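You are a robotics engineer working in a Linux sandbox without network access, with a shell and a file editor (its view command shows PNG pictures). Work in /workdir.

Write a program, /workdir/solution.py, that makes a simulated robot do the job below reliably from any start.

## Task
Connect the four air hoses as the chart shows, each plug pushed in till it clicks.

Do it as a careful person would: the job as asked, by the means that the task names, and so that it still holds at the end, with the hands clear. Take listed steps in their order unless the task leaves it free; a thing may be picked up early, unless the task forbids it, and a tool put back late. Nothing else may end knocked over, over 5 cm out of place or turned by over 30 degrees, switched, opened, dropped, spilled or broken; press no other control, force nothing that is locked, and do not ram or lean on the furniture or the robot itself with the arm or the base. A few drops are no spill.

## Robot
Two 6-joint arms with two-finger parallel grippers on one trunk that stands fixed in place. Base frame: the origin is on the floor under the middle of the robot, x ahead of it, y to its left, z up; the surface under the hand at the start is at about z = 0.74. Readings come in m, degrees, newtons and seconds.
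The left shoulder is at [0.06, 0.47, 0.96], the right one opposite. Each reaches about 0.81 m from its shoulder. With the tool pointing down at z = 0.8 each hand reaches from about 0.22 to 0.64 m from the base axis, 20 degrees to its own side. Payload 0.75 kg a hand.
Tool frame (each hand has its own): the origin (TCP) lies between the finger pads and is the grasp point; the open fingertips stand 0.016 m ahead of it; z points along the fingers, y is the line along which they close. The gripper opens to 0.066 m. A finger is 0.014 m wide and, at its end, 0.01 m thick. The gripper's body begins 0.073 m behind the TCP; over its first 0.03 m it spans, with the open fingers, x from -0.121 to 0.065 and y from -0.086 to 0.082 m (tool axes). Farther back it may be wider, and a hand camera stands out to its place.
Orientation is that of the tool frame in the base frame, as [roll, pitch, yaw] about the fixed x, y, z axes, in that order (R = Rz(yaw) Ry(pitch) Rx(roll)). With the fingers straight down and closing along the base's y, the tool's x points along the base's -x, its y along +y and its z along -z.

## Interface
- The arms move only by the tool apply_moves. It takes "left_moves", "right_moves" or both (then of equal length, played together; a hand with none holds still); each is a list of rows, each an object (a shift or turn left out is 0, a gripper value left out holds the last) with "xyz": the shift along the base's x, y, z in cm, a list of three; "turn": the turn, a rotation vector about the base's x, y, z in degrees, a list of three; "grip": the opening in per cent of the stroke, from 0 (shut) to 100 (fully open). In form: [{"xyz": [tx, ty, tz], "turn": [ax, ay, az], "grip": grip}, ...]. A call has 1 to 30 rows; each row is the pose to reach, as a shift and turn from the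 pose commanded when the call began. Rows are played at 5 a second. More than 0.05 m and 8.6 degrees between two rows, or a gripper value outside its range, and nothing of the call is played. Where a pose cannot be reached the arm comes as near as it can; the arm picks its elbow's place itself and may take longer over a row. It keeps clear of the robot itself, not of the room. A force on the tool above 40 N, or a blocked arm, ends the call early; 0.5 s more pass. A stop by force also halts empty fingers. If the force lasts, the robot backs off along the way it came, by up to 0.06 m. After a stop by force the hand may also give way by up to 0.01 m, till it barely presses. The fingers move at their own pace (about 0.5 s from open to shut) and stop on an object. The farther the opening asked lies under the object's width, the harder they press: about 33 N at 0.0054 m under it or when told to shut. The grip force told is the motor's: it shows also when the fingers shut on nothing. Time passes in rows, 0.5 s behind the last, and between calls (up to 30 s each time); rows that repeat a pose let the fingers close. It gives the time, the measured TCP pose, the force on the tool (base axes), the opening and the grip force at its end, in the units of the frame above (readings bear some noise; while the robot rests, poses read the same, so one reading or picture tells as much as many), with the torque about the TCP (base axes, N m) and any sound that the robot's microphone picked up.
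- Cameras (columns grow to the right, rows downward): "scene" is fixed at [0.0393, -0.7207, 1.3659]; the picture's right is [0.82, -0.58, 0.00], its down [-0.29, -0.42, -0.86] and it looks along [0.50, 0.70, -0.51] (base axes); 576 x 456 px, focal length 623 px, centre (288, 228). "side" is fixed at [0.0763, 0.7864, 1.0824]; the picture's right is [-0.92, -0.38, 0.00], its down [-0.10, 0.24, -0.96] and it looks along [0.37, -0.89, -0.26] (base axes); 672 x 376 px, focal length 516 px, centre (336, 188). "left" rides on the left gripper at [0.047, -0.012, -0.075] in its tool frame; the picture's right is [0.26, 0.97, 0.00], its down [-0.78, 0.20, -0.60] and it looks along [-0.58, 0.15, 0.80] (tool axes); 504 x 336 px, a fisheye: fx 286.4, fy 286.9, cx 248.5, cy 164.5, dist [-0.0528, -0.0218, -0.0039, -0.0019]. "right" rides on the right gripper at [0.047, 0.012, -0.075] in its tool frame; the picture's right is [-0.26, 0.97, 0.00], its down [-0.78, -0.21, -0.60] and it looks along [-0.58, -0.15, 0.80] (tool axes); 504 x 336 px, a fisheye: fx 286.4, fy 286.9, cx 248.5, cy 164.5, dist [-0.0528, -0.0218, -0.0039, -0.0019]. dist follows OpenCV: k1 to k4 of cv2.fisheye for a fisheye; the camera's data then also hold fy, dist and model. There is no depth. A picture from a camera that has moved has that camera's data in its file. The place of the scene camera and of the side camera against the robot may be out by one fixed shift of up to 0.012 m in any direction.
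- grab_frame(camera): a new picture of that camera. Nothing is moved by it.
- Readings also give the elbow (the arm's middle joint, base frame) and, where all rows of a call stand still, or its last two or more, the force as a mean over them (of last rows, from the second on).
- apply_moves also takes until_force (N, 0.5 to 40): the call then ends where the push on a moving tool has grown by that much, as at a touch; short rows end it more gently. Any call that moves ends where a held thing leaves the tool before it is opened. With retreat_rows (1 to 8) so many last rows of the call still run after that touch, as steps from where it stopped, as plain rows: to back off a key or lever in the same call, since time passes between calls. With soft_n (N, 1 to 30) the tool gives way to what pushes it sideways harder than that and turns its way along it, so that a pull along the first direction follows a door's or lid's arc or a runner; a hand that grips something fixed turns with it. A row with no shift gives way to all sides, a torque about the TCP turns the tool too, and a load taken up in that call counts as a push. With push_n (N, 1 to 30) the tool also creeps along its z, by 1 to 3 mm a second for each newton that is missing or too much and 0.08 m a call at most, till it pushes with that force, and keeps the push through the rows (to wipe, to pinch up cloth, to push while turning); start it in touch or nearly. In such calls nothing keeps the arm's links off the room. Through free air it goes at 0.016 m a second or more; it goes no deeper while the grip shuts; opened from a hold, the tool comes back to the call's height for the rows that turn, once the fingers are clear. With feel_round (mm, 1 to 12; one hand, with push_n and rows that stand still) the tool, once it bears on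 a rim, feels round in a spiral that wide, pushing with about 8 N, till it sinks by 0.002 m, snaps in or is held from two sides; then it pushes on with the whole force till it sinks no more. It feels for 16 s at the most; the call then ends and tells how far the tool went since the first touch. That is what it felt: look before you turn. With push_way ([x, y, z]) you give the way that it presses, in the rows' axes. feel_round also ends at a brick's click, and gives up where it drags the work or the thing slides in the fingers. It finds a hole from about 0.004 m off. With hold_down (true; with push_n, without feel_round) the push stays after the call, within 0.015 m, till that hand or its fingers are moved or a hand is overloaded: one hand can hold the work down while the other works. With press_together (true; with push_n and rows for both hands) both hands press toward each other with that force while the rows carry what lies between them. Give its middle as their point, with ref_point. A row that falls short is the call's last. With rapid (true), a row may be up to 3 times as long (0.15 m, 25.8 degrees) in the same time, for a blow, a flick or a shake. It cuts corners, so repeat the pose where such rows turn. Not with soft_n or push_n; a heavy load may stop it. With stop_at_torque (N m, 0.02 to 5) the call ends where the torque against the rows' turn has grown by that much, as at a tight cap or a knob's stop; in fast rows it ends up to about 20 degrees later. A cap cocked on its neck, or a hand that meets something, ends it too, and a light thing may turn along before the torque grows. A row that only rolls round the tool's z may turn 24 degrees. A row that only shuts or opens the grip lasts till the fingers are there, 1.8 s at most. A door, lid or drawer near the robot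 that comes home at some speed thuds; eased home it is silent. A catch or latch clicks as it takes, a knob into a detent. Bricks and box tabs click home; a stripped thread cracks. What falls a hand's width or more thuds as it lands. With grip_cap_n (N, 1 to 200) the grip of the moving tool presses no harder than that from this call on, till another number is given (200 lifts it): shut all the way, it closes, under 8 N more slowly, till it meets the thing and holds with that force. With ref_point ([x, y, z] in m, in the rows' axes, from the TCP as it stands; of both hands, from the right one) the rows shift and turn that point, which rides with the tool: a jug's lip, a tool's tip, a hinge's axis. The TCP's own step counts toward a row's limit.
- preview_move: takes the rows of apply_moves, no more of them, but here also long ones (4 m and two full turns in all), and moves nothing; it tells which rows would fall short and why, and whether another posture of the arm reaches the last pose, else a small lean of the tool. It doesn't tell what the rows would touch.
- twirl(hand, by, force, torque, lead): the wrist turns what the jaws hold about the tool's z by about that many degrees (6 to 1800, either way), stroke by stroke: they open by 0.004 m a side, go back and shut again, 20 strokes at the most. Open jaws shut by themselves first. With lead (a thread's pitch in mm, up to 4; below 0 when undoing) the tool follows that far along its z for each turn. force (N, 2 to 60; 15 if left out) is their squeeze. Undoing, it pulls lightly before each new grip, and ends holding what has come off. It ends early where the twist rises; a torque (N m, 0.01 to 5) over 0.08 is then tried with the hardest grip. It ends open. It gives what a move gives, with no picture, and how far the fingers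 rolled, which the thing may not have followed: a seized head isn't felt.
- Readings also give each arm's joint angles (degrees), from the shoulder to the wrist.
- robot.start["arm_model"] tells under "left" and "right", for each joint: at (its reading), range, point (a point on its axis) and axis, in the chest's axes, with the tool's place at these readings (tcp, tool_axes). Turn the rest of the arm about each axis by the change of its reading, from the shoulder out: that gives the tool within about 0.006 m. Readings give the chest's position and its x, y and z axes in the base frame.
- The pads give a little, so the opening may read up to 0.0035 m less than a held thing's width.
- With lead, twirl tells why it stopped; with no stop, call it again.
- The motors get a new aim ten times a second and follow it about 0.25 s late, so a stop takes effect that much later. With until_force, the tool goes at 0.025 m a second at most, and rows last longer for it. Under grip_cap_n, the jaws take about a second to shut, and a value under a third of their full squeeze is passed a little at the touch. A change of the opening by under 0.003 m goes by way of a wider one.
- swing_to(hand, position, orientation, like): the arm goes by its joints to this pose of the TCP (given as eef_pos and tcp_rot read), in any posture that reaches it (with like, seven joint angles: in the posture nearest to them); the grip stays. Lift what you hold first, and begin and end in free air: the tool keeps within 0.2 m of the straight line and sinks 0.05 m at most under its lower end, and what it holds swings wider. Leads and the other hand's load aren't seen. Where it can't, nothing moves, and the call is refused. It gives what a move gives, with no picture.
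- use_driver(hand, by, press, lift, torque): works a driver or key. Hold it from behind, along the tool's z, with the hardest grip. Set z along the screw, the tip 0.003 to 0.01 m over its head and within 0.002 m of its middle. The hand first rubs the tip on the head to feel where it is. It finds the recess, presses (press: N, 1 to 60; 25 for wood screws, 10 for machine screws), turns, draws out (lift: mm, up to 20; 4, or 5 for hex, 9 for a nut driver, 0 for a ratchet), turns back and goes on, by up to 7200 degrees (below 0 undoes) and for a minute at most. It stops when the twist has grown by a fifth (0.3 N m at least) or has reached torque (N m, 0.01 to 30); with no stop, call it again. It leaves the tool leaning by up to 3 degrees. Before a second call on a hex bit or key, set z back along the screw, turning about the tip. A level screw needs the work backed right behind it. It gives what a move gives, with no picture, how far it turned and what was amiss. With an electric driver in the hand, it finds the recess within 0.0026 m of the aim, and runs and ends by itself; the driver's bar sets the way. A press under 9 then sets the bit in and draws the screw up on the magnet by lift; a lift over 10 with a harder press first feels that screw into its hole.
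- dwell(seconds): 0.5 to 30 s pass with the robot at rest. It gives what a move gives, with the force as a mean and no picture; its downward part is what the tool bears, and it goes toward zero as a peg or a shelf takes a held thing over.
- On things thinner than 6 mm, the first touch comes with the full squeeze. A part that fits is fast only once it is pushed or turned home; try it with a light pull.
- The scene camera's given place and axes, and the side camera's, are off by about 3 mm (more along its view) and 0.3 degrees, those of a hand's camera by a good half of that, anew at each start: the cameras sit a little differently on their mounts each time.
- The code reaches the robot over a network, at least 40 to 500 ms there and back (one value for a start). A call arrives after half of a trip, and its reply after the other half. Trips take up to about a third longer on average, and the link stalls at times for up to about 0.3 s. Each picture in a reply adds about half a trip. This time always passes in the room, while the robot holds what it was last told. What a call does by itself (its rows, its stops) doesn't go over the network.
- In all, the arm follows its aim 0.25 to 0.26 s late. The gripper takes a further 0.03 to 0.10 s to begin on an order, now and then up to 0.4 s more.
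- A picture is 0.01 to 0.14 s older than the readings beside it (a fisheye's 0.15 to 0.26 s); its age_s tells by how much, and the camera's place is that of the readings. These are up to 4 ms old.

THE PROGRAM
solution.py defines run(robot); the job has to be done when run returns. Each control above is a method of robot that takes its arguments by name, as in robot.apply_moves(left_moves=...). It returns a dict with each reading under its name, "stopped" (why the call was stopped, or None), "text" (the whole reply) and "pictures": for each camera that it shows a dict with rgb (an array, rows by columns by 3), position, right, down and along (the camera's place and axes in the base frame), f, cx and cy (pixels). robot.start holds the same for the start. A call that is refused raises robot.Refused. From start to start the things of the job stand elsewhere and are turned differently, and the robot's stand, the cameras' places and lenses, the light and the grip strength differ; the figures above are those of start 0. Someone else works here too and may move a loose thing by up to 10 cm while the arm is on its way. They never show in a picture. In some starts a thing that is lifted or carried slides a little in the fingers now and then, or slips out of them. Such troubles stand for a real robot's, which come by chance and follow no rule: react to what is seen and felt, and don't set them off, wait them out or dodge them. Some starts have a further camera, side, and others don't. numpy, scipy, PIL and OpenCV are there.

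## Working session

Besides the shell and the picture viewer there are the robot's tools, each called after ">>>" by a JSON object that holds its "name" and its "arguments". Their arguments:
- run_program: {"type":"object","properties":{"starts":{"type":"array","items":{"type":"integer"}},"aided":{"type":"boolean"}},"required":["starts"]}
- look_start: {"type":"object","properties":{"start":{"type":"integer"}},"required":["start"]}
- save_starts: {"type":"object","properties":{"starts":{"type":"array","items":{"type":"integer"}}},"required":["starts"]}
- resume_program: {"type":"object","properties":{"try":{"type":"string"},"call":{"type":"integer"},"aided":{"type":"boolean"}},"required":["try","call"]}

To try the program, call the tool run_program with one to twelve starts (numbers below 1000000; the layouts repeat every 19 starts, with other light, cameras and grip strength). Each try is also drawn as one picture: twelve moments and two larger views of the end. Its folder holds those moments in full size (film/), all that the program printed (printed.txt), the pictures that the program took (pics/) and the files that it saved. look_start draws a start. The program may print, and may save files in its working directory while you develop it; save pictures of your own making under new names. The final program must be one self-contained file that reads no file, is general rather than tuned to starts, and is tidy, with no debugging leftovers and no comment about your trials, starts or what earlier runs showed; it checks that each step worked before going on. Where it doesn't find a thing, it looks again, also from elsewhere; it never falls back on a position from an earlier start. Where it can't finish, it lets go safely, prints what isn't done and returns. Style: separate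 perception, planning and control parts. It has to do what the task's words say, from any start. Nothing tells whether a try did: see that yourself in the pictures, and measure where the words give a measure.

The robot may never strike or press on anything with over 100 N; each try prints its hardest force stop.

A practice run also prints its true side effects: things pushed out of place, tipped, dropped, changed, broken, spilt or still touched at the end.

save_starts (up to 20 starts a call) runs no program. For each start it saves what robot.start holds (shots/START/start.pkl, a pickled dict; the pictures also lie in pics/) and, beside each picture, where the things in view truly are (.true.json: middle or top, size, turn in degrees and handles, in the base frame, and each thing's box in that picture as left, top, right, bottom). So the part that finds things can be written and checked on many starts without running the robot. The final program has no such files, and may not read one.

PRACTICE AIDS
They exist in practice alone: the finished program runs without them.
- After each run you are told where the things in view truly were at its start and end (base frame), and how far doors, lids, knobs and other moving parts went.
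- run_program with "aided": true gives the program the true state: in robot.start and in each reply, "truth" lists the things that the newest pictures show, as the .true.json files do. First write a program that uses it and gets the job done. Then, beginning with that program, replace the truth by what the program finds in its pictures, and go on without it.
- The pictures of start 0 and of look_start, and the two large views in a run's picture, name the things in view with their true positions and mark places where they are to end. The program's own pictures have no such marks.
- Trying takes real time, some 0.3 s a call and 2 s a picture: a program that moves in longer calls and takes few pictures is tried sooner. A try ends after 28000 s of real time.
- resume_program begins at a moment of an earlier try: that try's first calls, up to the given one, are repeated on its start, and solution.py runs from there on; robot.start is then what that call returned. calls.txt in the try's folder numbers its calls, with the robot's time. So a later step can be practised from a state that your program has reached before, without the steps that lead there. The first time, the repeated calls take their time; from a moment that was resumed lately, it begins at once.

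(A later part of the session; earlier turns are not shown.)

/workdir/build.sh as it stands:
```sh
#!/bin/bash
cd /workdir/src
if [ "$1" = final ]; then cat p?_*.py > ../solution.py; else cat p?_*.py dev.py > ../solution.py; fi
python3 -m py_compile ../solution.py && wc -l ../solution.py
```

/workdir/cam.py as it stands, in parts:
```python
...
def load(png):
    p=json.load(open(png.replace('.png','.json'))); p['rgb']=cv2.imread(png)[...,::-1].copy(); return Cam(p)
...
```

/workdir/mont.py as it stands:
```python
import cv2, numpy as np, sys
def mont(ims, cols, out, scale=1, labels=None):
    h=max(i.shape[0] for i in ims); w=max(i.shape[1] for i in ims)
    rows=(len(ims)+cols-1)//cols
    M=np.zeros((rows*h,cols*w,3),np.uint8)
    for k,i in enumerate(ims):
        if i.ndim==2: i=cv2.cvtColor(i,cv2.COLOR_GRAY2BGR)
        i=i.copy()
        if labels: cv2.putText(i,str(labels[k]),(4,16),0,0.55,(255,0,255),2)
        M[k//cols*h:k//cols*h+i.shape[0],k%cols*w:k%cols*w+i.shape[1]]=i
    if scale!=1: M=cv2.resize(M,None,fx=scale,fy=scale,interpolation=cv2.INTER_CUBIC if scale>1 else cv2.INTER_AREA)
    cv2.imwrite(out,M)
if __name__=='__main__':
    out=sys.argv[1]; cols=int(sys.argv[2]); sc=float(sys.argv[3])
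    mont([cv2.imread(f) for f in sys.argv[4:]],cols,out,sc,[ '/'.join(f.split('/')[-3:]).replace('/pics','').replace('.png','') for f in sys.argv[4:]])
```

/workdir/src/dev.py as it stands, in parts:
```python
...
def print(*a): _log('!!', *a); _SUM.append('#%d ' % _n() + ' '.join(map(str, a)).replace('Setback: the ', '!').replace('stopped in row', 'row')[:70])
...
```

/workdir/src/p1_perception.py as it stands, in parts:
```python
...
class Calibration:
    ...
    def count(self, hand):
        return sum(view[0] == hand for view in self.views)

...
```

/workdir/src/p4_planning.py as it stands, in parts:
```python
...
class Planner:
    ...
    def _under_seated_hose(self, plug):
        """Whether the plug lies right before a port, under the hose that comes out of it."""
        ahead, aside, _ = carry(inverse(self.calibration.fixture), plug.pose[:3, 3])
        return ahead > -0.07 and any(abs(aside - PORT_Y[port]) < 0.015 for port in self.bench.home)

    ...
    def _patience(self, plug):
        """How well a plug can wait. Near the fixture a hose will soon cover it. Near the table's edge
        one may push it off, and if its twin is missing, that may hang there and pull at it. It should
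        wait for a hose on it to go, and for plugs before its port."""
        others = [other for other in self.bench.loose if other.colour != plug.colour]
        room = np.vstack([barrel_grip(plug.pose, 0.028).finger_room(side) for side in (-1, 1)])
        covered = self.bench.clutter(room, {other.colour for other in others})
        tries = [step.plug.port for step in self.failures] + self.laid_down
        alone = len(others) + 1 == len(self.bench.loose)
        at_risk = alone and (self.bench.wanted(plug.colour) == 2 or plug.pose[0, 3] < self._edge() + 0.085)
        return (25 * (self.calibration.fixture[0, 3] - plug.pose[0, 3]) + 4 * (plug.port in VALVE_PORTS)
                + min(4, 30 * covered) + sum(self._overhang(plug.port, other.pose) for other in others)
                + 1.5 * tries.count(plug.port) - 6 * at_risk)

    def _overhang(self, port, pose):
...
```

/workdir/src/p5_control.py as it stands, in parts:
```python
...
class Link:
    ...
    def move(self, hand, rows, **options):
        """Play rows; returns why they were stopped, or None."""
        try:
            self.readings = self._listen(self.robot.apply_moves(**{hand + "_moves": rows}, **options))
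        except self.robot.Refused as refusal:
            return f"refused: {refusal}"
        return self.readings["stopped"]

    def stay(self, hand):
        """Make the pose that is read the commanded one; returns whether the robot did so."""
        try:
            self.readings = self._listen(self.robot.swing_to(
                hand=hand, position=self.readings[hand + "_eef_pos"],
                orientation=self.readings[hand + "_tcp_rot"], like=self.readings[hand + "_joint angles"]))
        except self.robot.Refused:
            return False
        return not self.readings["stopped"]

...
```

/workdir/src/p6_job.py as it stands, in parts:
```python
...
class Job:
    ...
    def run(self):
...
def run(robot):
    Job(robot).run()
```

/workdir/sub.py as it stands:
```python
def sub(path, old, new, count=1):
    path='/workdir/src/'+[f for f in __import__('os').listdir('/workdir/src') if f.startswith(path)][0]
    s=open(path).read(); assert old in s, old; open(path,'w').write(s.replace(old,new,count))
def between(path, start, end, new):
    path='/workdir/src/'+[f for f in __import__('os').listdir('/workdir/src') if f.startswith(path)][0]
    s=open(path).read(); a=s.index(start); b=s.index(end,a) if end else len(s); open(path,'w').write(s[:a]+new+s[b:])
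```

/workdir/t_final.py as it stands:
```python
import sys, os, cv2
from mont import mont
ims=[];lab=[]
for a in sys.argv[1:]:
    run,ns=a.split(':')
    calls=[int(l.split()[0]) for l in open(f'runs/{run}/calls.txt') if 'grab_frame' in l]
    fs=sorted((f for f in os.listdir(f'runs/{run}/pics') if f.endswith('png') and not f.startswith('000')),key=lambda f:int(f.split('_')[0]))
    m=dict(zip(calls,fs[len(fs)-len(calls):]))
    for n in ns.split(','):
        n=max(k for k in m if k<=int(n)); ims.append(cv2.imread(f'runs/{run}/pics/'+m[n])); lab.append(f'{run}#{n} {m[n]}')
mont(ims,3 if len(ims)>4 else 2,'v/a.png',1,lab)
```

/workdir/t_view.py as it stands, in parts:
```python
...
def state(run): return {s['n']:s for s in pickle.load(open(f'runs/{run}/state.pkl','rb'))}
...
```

>>> {"name": "run_program", "arguments": {"starts": [200,201,202,203,204,205,206,207,208,209]}}

```text
start 200: the program ran to its end; ended at 472 s after 286 calls; force stops 0; side effects: none; picture: runs/025_start200/film.png
truly, at the start (base frame, m): blue air hose middle [0.315, 0.075, 0.743]; blue hose plug middle [0.295, -0.057, 0.748], turned 6.0 degrees; blue hose plug middle [0.35, -0.053, 0.748], turned 6.0 degrees; yellow air hose middle [0.298, -0.376, 0.743]; yellow hose plug middle [0.265, -0.247, 0.748], turned 5.0 degrees; yellow hose plug middle [0.321, -0.245, 0.748], turned 5.0 degrees; red air hose middle [0.377, 0.178, 0.743]; red hose plug middle [0.376, 0.045, 0.748], turned 14.0 degrees; red hose plug middle [0.43, 0.057, 0.748], turned 15.0 degrees; green air hose middle [0.445, -0.371, 0.743]; green hose plug middle [0.398, -0.247, 0.748], turned 11.0 degrees; green hose plug middle [0.453, -0.238, 0.748], turned 11.0 degrees
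truly, at the end (base frame, m): blue air hose middle [0.393, 0.022, 0.762]; blue hose plug middle [0.494, -0.122, 0.78], turned 129.0 degrees; blue hose plug middle [0.494, 0.185, 0.78], turned 89.0 degrees; yellow air hose middle [0.378, -0.157, 0.758]; yellow hose plug middle [0.494, -0.034, 0.779], turned -71.0 degrees; yellow hose plug middle [0.494, -0.272, 0.78], turned 74.0 degrees; red air hose middle [0.385, -0.026, 0.76]; red hose plug middle [0.494, -0.166, 0.78], turned 17.0 degrees; red hose plug middle [0.494, 0.072, 0.78], turned 177.0 degrees; green air hose middle [0.392, -0.231, 0.764]; green hose plug middle [0.494, -0.078, 0.78], turned 159.0 degrees; green hose plug middle [0.494, -0.385, 0.78], turned -97.0 degrees
Setback: the fingers closed to 2.5 mm, not on the green barrel's ends alone.

start 201: the program ran to its end; ended at 544 s after 306 calls; force stops 0; side effects: none; picture: runs/025_start201/film.png
truly, at the start (base frame, m): blue air hose middle [0.356, 0.244, 0.743]; blue hose plug middle [0.324, 0.114, 0.748], turned 1.0 degrees; blue hose plug middle [0.38, 0.113, 0.748], turned 1.0 degrees; yellow air hose middle [0.352, -0.215, 0.743]; yellow hose plug middle [0.304, -0.091, 0.748], turned 12.0 degrees; yellow hose plug middle [0.359, -0.082, 0.748], turned 12.0 degrees; red air hose middle [0.481, 0.3, 0.743]; red hose plug middle [0.43, 0.177, 0.748], turned -7.0 degrees; red hose plug middle [0.485, 0.167, 0.748], turned -7.0 degrees; green air hose middle [0.506, -0.191, 0.743]; green hose plug middle [0.436, -0.084, 0.748], turned 31.0 degrees; green hose plug middle [0.485, -0.057, 0.748], turned 31.0 degrees
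truly, at the end (base frame, m): blue air hose middle [0.443, 0.134, 0.756]; blue hose plug middle [0.544, -0.021, 0.78], turned 91.0 degrees; blue hose plug middle [0.544, 0.285, 0.78], turned 144.0 degrees; yellow air hose middle [0.428, -0.053, 0.759]; yellow hose plug middle [0.544, 0.066, 0.78], turned -43.0 degrees; yellow hose plug middle [0.544, -0.172, 0.78], turned 150.0 degrees; red air hose middle [0.427, 0.054, 0.759]; red hose plug middle [0.543, -0.066, 0.78], turned 92.0 degrees; red hose plug middle [0.544, 0.172, 0.78], turned -175.0 degrees; green air hose middle [0.443, -0.129, 0.759]; green hose plug middle [0.544, 0.022, 0.78], turned 90.0 degrees; green hose plug middle [0.544, -0.285, 0.78], turned -169.0 degrees
Setback: the red plug can't be put in as it is held.

start 202: the program ran to its end; ended at 647 s after 363 calls; force stops 0; side effects: none; picture: runs/025_start202/film.png
truly, at the start (base frame, m): blue air hose middle [0.449, 0.144, 0.743]; blue hose plug middle [0.364, 0.042, 0.748], turned -24.0 degrees; blue hose plug middle [0.414, 0.016, 0.748], turned -24.0 degrees; yellow air hose middle [0.427, -0.309, 0.744]; yellow hose plug middle [0.338, -0.211, 0.748], turned 17.0 degrees; yellow hose plug middle [0.386, -0.18, 0.748], turned -54.0 degrees; red air hose middle [0.493, 0.322, 0.743]; red hose plug middle [0.465, 0.192, 0.748], turned 3.0 degrees; red hose plug middle [0.521, 0.192, 0.748], turned 3.0 degrees; green air hose middle [0.426, -0.304, 0.745]; green hose plug middle [0.456, -0.172, 0.748], turned -7.0 degrees; green hose plug middle [0.504, -0.198, 0.748], turned -31.0 degrees; hose chart middle [0.749, 0.073, 0.898], turned -104.0 degrees
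truly, at the end (base frame, m): blue air hose middle [0.444, 0.126, 0.762]; blue hose plug middle [0.544, -0.022, 0.78], turned 93.0 degrees; blue hose plug middle [0.544, 0.285, 0.78], turned 120.0 degrees; yellow air hose middle [0.436, -0.075, 0.76]; yellow hose plug middle [0.544, 0.066, 0.78], turned -89.0 degrees; yellow hose plug middle [0.544, -0.172, 0.78], turned 55.0 degrees; red air hose middle [0.435, 0.075, 0.758]; red hose plug middle [0.544, -0.066, 0.78], turned -94.0 degrees; red hose plug middle [0.544, 0.172, 0.78], turned -163.0 degrees; green air hose middle [0.442, -0.125, 0.762]; green hose plug middle [0.544, 0.022, 0.78], turned 91.0 degrees; green hose plug middle [0.543, -0.285, 0.78], turned 91.0 degrees
Setback: the yellow plug isn't where it was.
Setback: the yellow plug isn't where it was.
Setback: the yellow plug isn't where it was.

start 203: the program ran to its end; ended at 535 s after 272 calls; force stops 0; side effects: none; picture: runs/025_start203/film.png
truly, at the start (base frame, m): blue air hose middle [0.356, 0.138, 0.743]; blue hose plug middle [0.298, 0.03, 0.748], turned -30.0 degrees; blue hose plug middle [0.346, 0.001, 0.748], turned -29.0 degrees; yellow air hose middle [0.35, -0.198, 0.743]; yellow hose plug middle [0.367, -0.066, 0.748], turned -17.0 degrees; yellow hose plug middle [0.42, -0.085, 0.748], turned -17.0 degrees; red air hose middle [0.42, 0.246, 0.743]; red hose plug middle [0.414, 0.113, 0.748], turned 12.0 degrees; red hose plug middle [0.469, 0.122, 0.748], turned 13.0 degrees; green air hose middle [0.407, -0.37, 0.743]; green hose plug middle [0.395, -0.238, 0.748], turned -4.0 degrees; green hose plug middle [0.451, -0.245, 0.748], turned -4.0 degrees
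truly, at the end (base frame, m): blue air hose middle [0.393, 0.077, 0.758]; blue hose plug middle [0.494, -0.072, 0.78], turned 91.0 degrees; blue hose plug middle [0.494, 0.235, 0.78], turned 136.0 degrees; yellow air hose middle [0.384, -0.08, 0.76]; yellow hose plug middle [0.494, 0.017, 0.78], turned -97.0 degrees; yellow hose plug middle [0.494, -0.221, 0.78], turned -49.0 degrees; red air hose middle [0.405, 0.01, 0.765]; red hose plug middle [0.494, -0.116, 0.78], turned -26.0 degrees; red hose plug middle [0.494, 0.122, 0.78], turned 12.0 degrees; green air hose middle [0.392, -0.182, 0.76]; green hose plug middle [0.494, -0.028, 0.779], turned -2.0 degrees; green hose plug middle [0.494, -0.335, 0.78], turned 17.0 degrees
Setback: the red plug can't be put in as it is held.

start 204: the program ran to its end; ended at 473 s after 286 calls; force stops 0; side effects: none; picture: runs/025_start204/film.png
truly, at the start (base frame, m): blue air hose middle [0.308, 0.065, 0.743]; blue hose plug middle [0.321, -0.068, 0.748], turned 21.0 degrees; blue hose plug middle [0.374, -0.051, 0.748], turned 21.0 degrees; yellow air hose middle [0.34, -0.284, 0.743]; yellow hose plug middle [0.305, -0.156, 0.748], turned 6.0 degrees; yellow hose plug middle [0.361, -0.153, 0.748], turned 6.0 degrees; red air hose middle [0.375, 0.211, 0.743]; red hose plug middle [0.394, 0.079, 0.748], turned 23.0 degrees; red hose plug middle [0.447, 0.098, 0.748], turned 23.0 degrees; green air hose middle [0.458, -0.259, 0.743]; green hose plug middle [0.411, -0.135, 0.748], turned 11.0 degrees; green hose plug middle [0.467, -0.127, 0.748], turned 11.0 degrees
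truly, at the end (base frame, m): blue air hose middle [0.392, 0.031, 0.76]; blue hose plug middle [0.494, -0.122, 0.78], turned -179.0 degrees; blue hose plug middle [0.494, 0.185, 0.78], turned -139.0 degrees; yellow air hose middle [0.378, -0.153, 0.76]; yellow hose plug middle [0.494, -0.034, 0.78], turned 14.0 degrees; yellow hose plug middle [0.494, -0.272, 0.78], turned 39.0 degrees; red air hose middle [0.378, -0.046, 0.758]; red hose plug middle [0.494, -0.166, 0.78], turned 161.0 degrees; red hose plug middle [0.494, 0.072, 0.78], turned 100.0 degrees; green air hose middle [0.432, -0.241, 0.756]; green hose plug middle [0.494, -0.078, 0.78], turned -90.0 degrees; green hose plug middle [0.494, -0.385, 0.78], turned 104.0 degrees

start 205: the program ran to its end; ended at 429 s after 262 calls; force stops 0; side effects: none; picture: runs/025_start205/film.png
truly, at the start (base frame, m): blue air hose middle [0.421, 0.17, 0.743]; blue hose plug middle [0.397, 0.049, 0.748], turned -10.0 degrees; blue hose plug middle [0.452, 0.036, 0.748], turned -10.0 degrees; yellow air hose middle [0.443, -0.34, 0.743]; yellow hose plug middle [0.398, -0.215, 0.748], turned 13.0 degrees; yellow hose plug middle [0.454, -0.208, 0.748], turned 8.0 degrees; red air hose middle [0.472, 0.267, 0.743]; red hose plug middle [0.468, 0.134, 0.748], turned 13.0 degrees; red hose plug middle [0.523, 0.144, 0.748], turned 13.0 degrees; green air hose middle [0.392, -0.241, 0.748]; green hose plug middle [0.422, -0.113, 0.748], turned -23.0 degrees; green hose plug middle [0.472, -0.139, 0.748], turned -32.0 degrees
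truly, at the end (base frame, m): blue air hose middle [0.443, 0.126, 0.759]; blue hose plug middle [0.544, -0.022, 0.78], turned 95.0 degrees; blue hose plug middle [0.544, 0.285, 0.78], turned 176.0 degrees; yellow air hose middle [0.428, -0.055, 0.759]; yellow hose plug middle [0.544, 0.066, 0.78], turned 89.0 degrees; yellow hose plug middle [0.544, -0.172, 0.78], turned -169.0 degrees; red air hose middle [0.429, 0.052, 0.757]; red hose plug middle [0.544, -0.066, 0.78], turned 90.0 degrees; red hose plug middle [0.544, 0.172, 0.78], turned -132.0 degrees; green air hose middle [0.443, -0.135, 0.764]; green hose plug middle [0.544, 0.022, 0.78], turned 77.0 degrees; green hose plug middle [0.544, -0.285, 0.78], turned 130.0 degrees

start 206: the program ran to its end; ended at 534 s after 308 calls; force stops 0; side effects: none; picture: runs/025_start206/film.png
truly, at the start (base frame, m): blue air hose middle [0.426, 0.119, 0.743]; blue hose plug middle [0.348, 0.011, 0.748], turned -20.0 degrees; blue hose plug middle [0.399, -0.011, 0.748], turned -20.0 degrees; yellow air hose middle [0.356, -0.241, 0.743]; yellow hose plug middle [0.279, -0.133, 0.748], turned 27.0 degrees; yellow hose plug middle [0.33, -0.11, 0.748], turned 27.0 degrees; red air hose middle [0.463, 0.226, 0.744]; red hose plug middle [0.419, 0.1, 0.748], turned -20.0 degrees; red hose plug middle [0.475, 0.094, 0.748], turned -17.0 degrees; green air hose middle [0.455, -0.339, 0.743]; green hose plug middle [0.408, -0.219, 0.748], turned 18.0 degrees; green hose plug middle [0.462, -0.204, 0.748], turned 18.0 degrees; hose chart middle [0.758, 0.084, 0.898], turned -98.0 degrees
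truly, at the end (base frame, m): blue air hose middle [0.458, 0.084, 0.766]; blue hose plug middle [0.494, -0.072, 0.78], turned -92.0 degrees; blue hose plug middle [0.494, 0.235, 0.78], turned 25.0 degrees; yellow air hose middle [0.378, -0.101, 0.759]; yellow hose plug middle [0.494, 0.016, 0.78], turned -36.0 degrees; yellow hose plug middle [0.494, -0.222, 0.78], turned 88.0 degrees; red air hose middle [0.378, 0.006, 0.758]; red hose plug middle [0.494, -0.116, 0.78], turned 16.0 degrees; red hose plug middle [0.494, 0.122, 0.78], turned -130.0 degrees; green air hose middle [0.393, -0.18, 0.76]; green hose plug middle [0.494, -0.028, 0.78], turned -78.0 degrees; green hose plug middle [0.494, -0.335, 0.78], turned 179.0 degrees

start 207: the program ran to its end; ended at 706 s after 411 calls; force stops 0; side effects: none; picture: runs/025_start207/film.png
truly, at the start (base frame, m): blue air hose middle [0.279, 0.234, 0.741]; blue hose plug middle [0.317, 0.107, 0.748], turned 28.0 degrees; blue hose plug middle [0.366, 0.134, 0.748], turned 43.0 degrees; yellow air hose middle [0.299, -0.322, 0.743]; yellow hose plug middle [0.329, -0.192, 0.748], turned -32.0 degrees; yellow hose plug middle [0.38, -0.216, 0.748], turned -23.0 degrees; red air hose middle [0.509, 0.308, 0.743]; red hose plug middle [0.465, 0.182, 0.748], turned -4.0 degrees; red hose plug middle [0.52, 0.175, 0.748], turned -4.0 degrees; green air hose middle [0.318, -0.171, 0.743]; green hose plug middle [0.35, -0.042, 0.748], turned -23.0 degrees; green hose plug middle [0.4, -0.067, 0.748], turned -23.0 degrees
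truly, at the end (base frame, m): blue air hose middle [0.441, 0.127, 0.761]; blue hose plug middle [0.544, -0.022, 0.78], turned 91.0 degrees; blue hose plug middle [0.544, 0.285, 0.78], turned 154.0 degrees; yellow air hose middle [0.428, -0.053, 0.758]; yellow hose plug middle [0.544, 0.066, 0.78], turned -122.0 degrees; yellow hose plug middle [0.544, -0.172, 0.78], turned 78.0 degrees; red air hose middle [0.428, 0.054, 0.759]; red hose plug middle [0.544, -0.066, 0.78], turned 100.0 degrees; red hose plug middle [0.544, 0.172, 0.78], turned 146.0 degrees; green air hose middle [0.442, -0.131, 0.761]; green hose plug middle [0.544, 0.022, 0.78], turned 88.0 degrees; green hose plug middle [0.544, -0.285, 0.78], turned 86.0 degrees
Setback: the left arm didn't get where it should.
Setback: the left arm didn't get where it should.

start 208: the program ran to its end; ended at 583 s after 363 calls; force stops 0; side effects: none; picture: runs/025_start208/film.png
truly, at the start (base frame, m): blue air hose middle [0.355, 0.051, 0.743]; blue hose plug middle [0.279, -0.057, 0.748], turned -20.0 degrees; blue hose plug middle [0.33, -0.08, 0.748], turned -19.0 degrees; yellow air hose middle [0.31, -0.392, 0.744]; yellow hose plug middle [0.29, -0.26, 0.748], turned -1.0 degrees; yellow hose plug middle [0.346, -0.263, 0.748], turned -18.0 degrees; red air hose middle [0.433, 0.245, 0.743]; red hose plug middle [0.429, 0.115, 0.748], turned 15.0 degrees; red hose plug middle [0.477, 0.119, 0.748], turned 10.0 degrees; green air hose middle [0.354, -0.264, 0.743]; green hose plug middle [0.39, -0.136, 0.748], turned -24.0 degrees; green hose plug middle [0.439, -0.162, 0.748], turned -24.0 degrees; hose chart middle [0.683, -0.16, 0.898], turned -89.0 degrees
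truly, at the end (base frame, m): blue air hose middle [0.427, 0.025, 0.767]; blue hose plug middle [0.494, -0.122, 0.78], turned -94.0 degrees; blue hose plug middle [0.494, 0.185, 0.78], turned 90.0 degrees; yellow air hose middle [0.378, -0.152, 0.757]; yellow hose plug middle [0.494, -0.034, 0.78], turned 0.0 degrees; yellow hose plug middle [0.494, -0.272, 0.78], turned 37.0 degrees; red air hose middle [0.38, -0.045, 0.758]; red hose plug middle [0.494, -0.166, 0.78], turned 160.0 degrees; red hose plug middle [0.494, 0.072, 0.78], turned -151.0 degrees; green air hose middle [0.392, -0.231, 0.761]; green hose plug middle [0.494, -0.078, 0.78], turned 3.0 degrees; green hose plug middle [0.494, -0.385, 0.78], turned 93.0 degrees; hose chart middle [0.683, -0.16, 0.898], turned -89.0 degrees
Setback: the left arm: stopped in row 17 (left hand): the arm was blocked; the commanded pose is now the measured one.

start 209: the program ran to its end; ended at 613 s after 339 calls; force stops 0; side effects: none; picture: runs/025_start209/film.png
truly, at the start (base frame, m): blue air hose middle [0.273, 0.272, 0.743]; blue hose plug middle [0.27, 0.139, 0.748], turned 14.0 degrees; blue hose plug middle [0.325, 0.149, 0.748], turned 14.0 degrees; yellow air hose middle [0.351, -0.194, 0.743]; yellow hose plug middle [0.321, -0.065, 0.748], turned 4.0 degrees; yellow hose plug middle [0.377, -0.064, 0.748], turned 4.0 degrees; red air hose middle [0.458, 0.248, 0.743]; red hose plug middle [0.393, 0.138, 0.748], turned -26.0 degrees; red hose plug middle [0.442, 0.112, 0.748], turned -25.0 degrees; green air hose middle [0.467, -0.31, 0.743]; green hose plug middle [0.418, -0.189, 0.748], turned 16.0 degrees; green hose plug middle [0.472, -0.176, 0.748],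 turned 17.0 degrees; hose chart middle [0.754, -0.093, 0.898], turned -76.0 degrees
truly, at the end (base frame, m): blue air hose middle [0.394, 0.118, 0.761]; blue hose plug middle [0.494, -0.022, 0.78], turned 93.0 degrees; blue hose plug middle [0.494, 0.285, 0.78], turned 57.0 degrees; yellow air hose middle [0.378, -0.049, 0.759]; yellow hose plug middle [0.494, 0.066, 0.78], turned 87.0 degrees; yellow hose plug middle [0.494, -0.172, 0.78], turned -10.0 degrees; red air hose middle [0.384, 0.065, 0.757]; red hose plug middle [0.494, -0.066, 0.78], turned 92.0 degrees; red hose plug middle [0.494, 0.172, 0.78], turned -176.0 degrees; green air hose middle [0.395, -0.129, 0.761]; green hose plug middle [0.493, 0.022, 0.78], turned -91.0 degrees; green hose plug middle [0.494, -0.285, 0.78], turned 104.0 degrees
Setback: the green plug doesn't stay where it is seen.
```

```bash
cd /workdir && for s in 207 208; do grep swing_to runs/025_start$s/calls.txt | tr '\n' ';'; echo; done; python3 - <<'EOF'
import subprocess
args=[]
for s in (207,208):
    L=[l.split() for l in open(f'runs/025_start{s}/calls.txt')]
    pics=[int(l[0]) for l in L if l[-1]=='grab_frame']
    for n in [int(l[0]) for l in L if l[-1]=='swing_to'][2:]:
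        b=[p for p in pics if p<n][-2:]; a=[p for p in pics if p>n][:1]
        print(s,n,[' '.join(l) for l in L[b[0]-1:a[0]]].__repr__().replace('apply_moves','mv').replace('grab_frame','PIC'))
        args.append(f'025_start{s}:'+','.join(map(str,b+a)))
subprocess.run(['python3','t_final.py',*args])
EOF
```

```text
1 1.0 s swing_to;3 5.1 s swing_to;51 92.8 s swing_to;203 339.4 s swing_to;
1 0.9 s swing_to;3 5.2 s swing_to;235 391.5 s swing_to;
207 51 ['44 80.2 s PIC', '45 82.7 s mv', '46 83.9 s mv', '47 85.6 s mv', '48 85.7 s PIC', '49 89.8 s mv', '50 91.4 s mv', '51 92.8 s swing_to', '52 95.0 s mv', '53 96.7 s mv', '54 97.9 s mv', '55 99.5 s mv', '56 101.8 s mv', '57 102.0 s PIC']
207 203 ['197 330.1 s PIC', '198 332.8 s mv', '199 334.0 s mv', '200 335.7 s mv', '201 335.8 s PIC', '202 338.5 s mv', '203 339.4 s swing_to', '204 341.9 s mv', '205 343.4 s mv', '206 345.1 s mv', '207 346.1 s mv', '208 347.7 s mv', '209 349.7 s mv', '210 349.8 s PIC']
208 235 ['225 373.8 s PIC', '226 376.6 s mv', '227 377.6 s mv', '228 378.8 s mv', '229 378.9 s PIC', '230 382.1 s mv', '231 383.3 s mv', '232 384.3 s mv', '233 385.9 s mv', '234 390.2 s mv', '235 391.5 s swing_to', '236 396.2 s mv', '237 397.7 s mv', '238 399.4 s mv', '239 400.6 s mv', '240 402.2 s mv', '241 404.7 s mv', '242 404.8 s PIC']
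```

View /workdir/v/a.png

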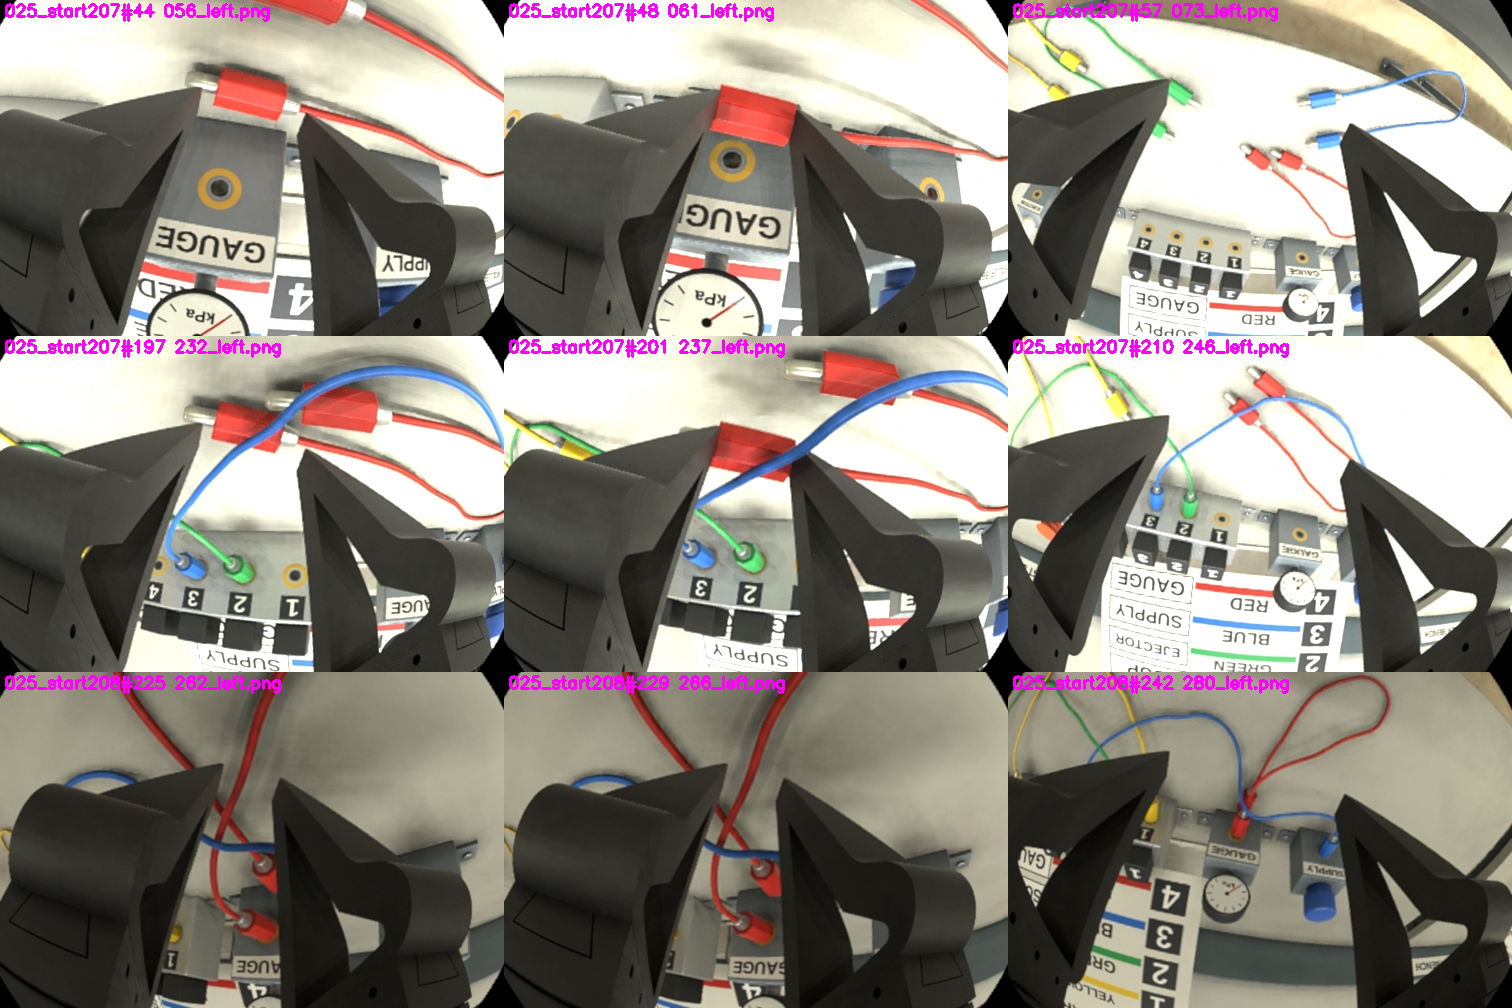

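```bash
cd /workdir && python3 - <<'EOF'
import glob,re,pickle
import numpy as np
PORT_Y=np.array([0.285,0.172,0.066,0.022,-0.022,-0.066,-0.172,-0.285])
for f in sorted(glob.glob('runs/01[89]_*/log.txt')+glob.glob('runs/023_*/log.txt')):
    run=f.split('/')[1]; S=pickle.load(open(f'runs/{run}/state.pkl','rb'))
    L=open(f).read().splitlines(); out=[]; under=False
    for i,l in enumerate(L):
        m=re.match(r"STEP #(\d+) \('(\w+)', (\d), .*'(left|right) (.*?) 0\.0.* cost ([\d.]+)",l)
        if m:
            n=int(m.group(1)); s=[s for s in S if s['n']<=n][-1]; fx=s['fixture'][:2,3]
            ps=[p.split() for p in L[i+1].split('known')[1].split('stale')[0].split(';')]
            u=[p[0] for p in ps if float(p[1])-fx[0]>-0.07 and any(abs(float(p[2])-fx[1]-PORT_Y[k])<0.015 for k in s['home'])]
            under|=bool(u)
            out.append(f"{m.group(2)[0]}{m.group(3)}{ {'barrel':'','hose':'H'}.get(m.group(5),'E')}"+(f"[{','.join(u)}]" if u else ''))
        elif l.startswith('!!'): out.append('!')
    if under: print(run,int(run[9:])%19,' '.join(out))
EOF
```

```text
018_start39 1 g7 r1 b0[r5] g3[r5] g3[r5] y6[r5] b4[r5] r5[r5] ! y2 y2 r5
018_start58 1 g7 r1 b0[r5] y2[r5] y6[r5] b4[r5] r5[r5] ! r1H ! g3 r5Traceback (most recent call last):
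  File "<stdin>", line 12, in <module>
IndexError: list index out of range
```

```bash
cd /workdir && cat > t_under.py <<'EOF'
import glob,re,pickle,sys
import numpy as np
PORT_Y=np.array([0.285,0.172,0.066,0.022,-0.022,-0.066,-0.172,-0.285])
for f in sorted(sum((glob.glob(f'runs/{a}_*/log.txt') for a in sys.argv[1:]),[])):
    run=f.split('/')[1]; S=pickle.load(open(f'runs/{run}/state.pkl','rb'))
    L=open(f).read().splitlines(); out=[]; under=False
    for i,l in enumerate(L):
        m=re.match(r"STEP #(\d+) \('(\w+)', (\d), .*'(left|right) (.*?) 0\.0.* cost ([\d.]+)",l.replace('"',"'"))
        if m:
            n=int(m.group(1)); s=[s for s in S if s['n']<=n][-1]; fx=s['fixture'][:2,3]
            ps=[p.split() for p in L[i+1].split('known')[1].split('stale')[0].split(';') if p.strip()]
            u=[p[0] for p in ps if float(p[1])-fx[0]>-0.07 and any(abs(float(p[2])-fx[1]-PORT_Y[k])<0.015 for k in s['home'])]
            under|=bool(u)
            out.append(f"{m.group(2)[0]}{m.group(3)}{ {'barrel':'','hose':'H'}.get(m.group(5),'E')}"+(f"[{','.join(u)}]" if u else ''))
        elif l.startswith('!!'): out.append('!')
    if under: print(run,int(run[9:])%19,' '.join(out))
EOF
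python3 t_under.py 019 023; grep -n -E "STEP|!!|REGARD|LAY" runs/023_start127/log.txt | sed -n '8,60p' | cut -c1-200
```

```text
019_start77 1 g7 r1E r1 b0[r5] y2[r5] y6[r5] b4E[r5] g3[r5] g3[r5] r5H[r5] r5
023_start127 13 r1E r1 g7 b0 y6[r5] g3 g3[r5] b4[r5] y2[r5] r5E[r5] ! r5H[r5] ! r5H[r5] ! r5H[r5] r5
023_start138 5 r1E r1 g7[r5] b0[r5] g3[r5] y6[r5] y2[r5] y2[r5] r5[r5] ! b4 r5
122:STEP #76 ('green', 7, '(0.4464 -0.2473 0.7481) yaw 81.5 pitch -0.4', 'right barrel 0.031 (16, 0, 0) cost 0.6 direct 1')
128:  REGARD right barrel 0.031 (16, 0, 0) cost 0.6 direct 1 (0.4458 -0.2494 0.7485) yaw 82.7 pitch -1.4 grip (0.4456 -0.2514 0.7485) yaw 82.7 pitch -1.4
132:  REGARD right barrel 0.031 (16, 0, 0) cost 0.6 direct 1 (0.4457 -0.2498 0.7489) yaw 82.8 pitch -0.3 grip (0.4454 -0.2517 0.7489) yaw 82.8 pitch -0.3
162:STEP #100 ('blue', 0, '(0.3429 0.0035 0.7479) yaw -122.6 pitch 0.2', 'left barrel 0.031 (28, 0, 0) cost 0.0 direct 1')
168:  REGARD left barrel 0.031 (28, 0, 0) cost 0.0 direct 1 (0.3434 0.0017 0.7485) yaw -121.5 pitch -1.9 grip (0.3444 0.0034 0.7486) yaw -121.5 pitch -1.9
172:  REGARD left barrel 0.031 (28, 0, 0) cost 0.0 direct 1 (0.3436 0.0024 0.7486) yaw -121.4 pitch -1.2 grip (0.3447 0.0042 0.7486) yaw -121.4 pitch -1.2
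202:STEP #124 ('yellow', 6, '(0.4153 -0.0895 0.7479) yaw 70.4 pitch -0.3', 'right barrel 0.031 (28, 0, 0) cost 0.0 direct 1')
208:  REGARD right barrel 0.031 (28, 0, 0) cost 0.0 direct 1 (0.4149 -0.0891 0.7486) yaw 70.4 pitch -0.8 grip (0.4142 -0.0910 0.7486) yaw 70.4 pitch -0.8
212:  REGARD right barrel 0.031 (28, 0, 0) cost 0.0 direct 1 (0.4146 -0.0894 0.7488) yaw 70.2 pitch -0.6 grip (0.4140 -0.0913 0.7488) yaw 70.2 pitch -0.6
244:STEP #149 ('green', 3, '(0.3916 -0.2434 0.7480) yaw 45.6 pitch 0.0', 'right barrel 0.031 (16, 0, 0) cost 1.0 direct 1')
252:  REGARD right barrel's ends 0.037 (28, 0, -90) cost 9.0 direct 0 (0.3920 -0.2434 0.7479) yaw 47.2 pitch -0.2 grip (0.3920 -0.2434 0.7479) yaw 47.2 pitch -0.2
256:  REGARD right barrel's ends 0.037 (28, 0, -90) cost 9.0 direct 0 (0.3913 -0.2434 0.7479) yaw 46.3 pitch -0.5 grip (0.3913 -0.2434 0.7479) yaw 46.3 pitch -0.5
261:  LAY (0.3558 -0.3000 0.7480) yaw 69.4 pitch 0.0 doubtful False
272:STEP #166 ('green', 3, '(0.3628 -0.3006 0.7478) yaw 64.4 pitch 0.3', 'right barrel 0.024 (28, 0, 0) cost 5.3 direct 1')
277:  REGARD right barrel 0.031 (28, 0, 0) cost 0.0 direct 1 (0.3619 -0.3017 0.7487) yaw 63.7 pitch -0.6 grip (0.3611 -0.3035 0.7487) yaw 63.7 pitch -0.6
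281:  REGARD right barrel 0.031 (28, 0, 0) cost 0.0 direct 1 (0.3622 -0.3014 0.7490) yaw 63.4 pitch -0.8 grip (0.3613 -0.3031 0.7490) yaw 63.4 pitch -0.8
312:STEP #190 ('blue', 4, '(0.3133 0.0815 0.7480) yaw -94.1 pitch -0.6', 'left barrel 0.031 (35, 0, 0) cost 1.2 direct 1')
317:  REGARD left barrel 0.031 (35, 0, 0) cost 1.2 direct 1 (0.3136 0.0824 0.7482) yaw -93.6 pitch -1.3 grip (0.3137 0.0844 0.7483) yaw -93.6 pitch -1.3
321:  REGARD left barrel 0.031 (35, 0, 0) cost 1.2 direct 1 (0.3137 0.0829 0.7487) yaw -93.3 pitch -1.3 grip (0.3138 0.0849 0.7487) yaw -93.3 pitch -1.3
351:STEP #213 ('yellow', 2, '(0.3618 -0.0835 0.7477) yaw 73.4 pitch 0.4', 'right barrel 0.031 (28, 0, 0) cost 0.0 direct 1')
357:  REGARD right barrel 0.031 (28, 0, 0) cost 0.4 direct 1 (0.3621 -0.0830 0.7485) yaw 72.7 pitch -1.5 grip (0.3615 -0.0849 0.7485) yaw 72.7 pitch -1.5
361:  REGARD right barrel 0.031 (28, 0, 0) cost 0.0 direct 1 (0.3617 -0.0834 0.7489) yaw 72.7 pitch -1.0 grip (0.3611 -0.0853 0.7490) yaw 72.7 pitch -1.0
390:STEP #236 ('red', 5, '(0.4607 0.1057 0.7479) yaw -26.9 pitch 0.4', "left barrel's ends 0.037 (35, 0, 78) cost 8.1 direct 0")
399:  REGARD left hose 0.020 (28, 0, 0) cost 8.6 direct 0 (0.4606 0.1083 0.7481) yaw -26.2 pitch 1.8 grip (0.4084 0.1312 0.7425) yaw -21.5 pitch 0.0
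416:!! Setback: the red plug doesn't stay where it is seen.
421:STEP #257 ('red', 5, '(0.4609 0.1079 0.7478) yaw -24.2 pitch 0.2', 'left hose 0.020 (28, 0, 0) cost 8.5 direct 0')
429:  REGARD left hose 0.020 (0, 0, 0) cost 9.4 direct 0 (0.4668 0.1122 0.7483) yaw -68.2 pitch 0.4 grip (0.4501 0.1540 0.7425) yaw -68.2 pitch 0.0
443:!! Setback: the red plug can't be grasped as it lies.
448:STEP #274 ('red', 5, '(0.4610 0.1073 0.7478) yaw -23.7 pitch 0.1', 'left hose 0.020 (22, 0, 0) cost 10.5 direct 0')
460:!! Setback: the red plug doesn't stay where it is seen.
464:STEP #283 ('red', 5, '(0.4611 0.1076 0.7478) yaw -23.6 pitch 0.1', 'left hose 0.020 (35, 0, 0) cost 12.2 direct 0')
469:  REGARD left hose 0.020 (35, 0, 0) cost 11.6 direct 0 (0.4611 0.1076 0.7478) yaw -23.6 pitch 0.1 grip (0.4199 0.1256 0.7425) yaw -23.6 pitch 0.0
473:  REGARD left hose 0.020 (35, 0, 0) cost 11.6 direct 0 (0.4590 0.1081 0.7488) yaw -24.5 pitch 0.1 grip (0.4180 0.1267 0.7425) yaw -24.5 pitch 0.0
478:  LAY (0.4561 -0.1350 0.7480) yaw -29.1 pitch 0.0 doubtful False
486:STEP #295 ('red', 5, '(0.4565 -0.1363 0.7479) yaw -55.8 pitch -0.6', 'right barrel 0.031 (22, 14, 0) cost 2.2 direct 1')
495:  REGARD right barrel 0.031 (28, 0, 0) cost 0.0 direct 1 (0.4510 -0.1406 0.7494) yaw -38.3 pitch -3.1 grip (0.4495 -0.1394 0.7495) yaw -38.3 pitch -3.1
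499:  REGARD right barrel 0.031 (28, 0, 0) cost 0.0 direct 1 (0.4507 -0.1395 0.7533) yaw -38.6 pitch -18.9 grip (0.4492 -0.1384 0.7540) yaw -38.6 pitch -18.9
526:STEP #319 None
546:STEP #331 None
```

```bash
cd /workdir && cp -r src src_bak_025 && python3 - <<'EOF'
from sub import *
sub('p4', """        one may push it off, and if its twin is missing, that may hang there and pull at it. It should
        wait for a hose on it to go, and for plugs before its port.\"\"\"
""", """        one may push it off, and if its twin is missing, that may hang there and pull at it. From under
        a seated hose it has to be drawn before more hoses cross it. It should wait for a loose hose on
        it to go, and for plugs before its port.\"\"\"
""")
sub('p4', """                + 1.5 * tries.count(plug.port) - 6 * at_risk)
""", """                + 1.5 * tries.count(plug.port) - 6 * at_risk - 9 * self._under_seated_hose(plug))
""")
EOF
./build.sh
```

```text
2480 ../solution.py
```

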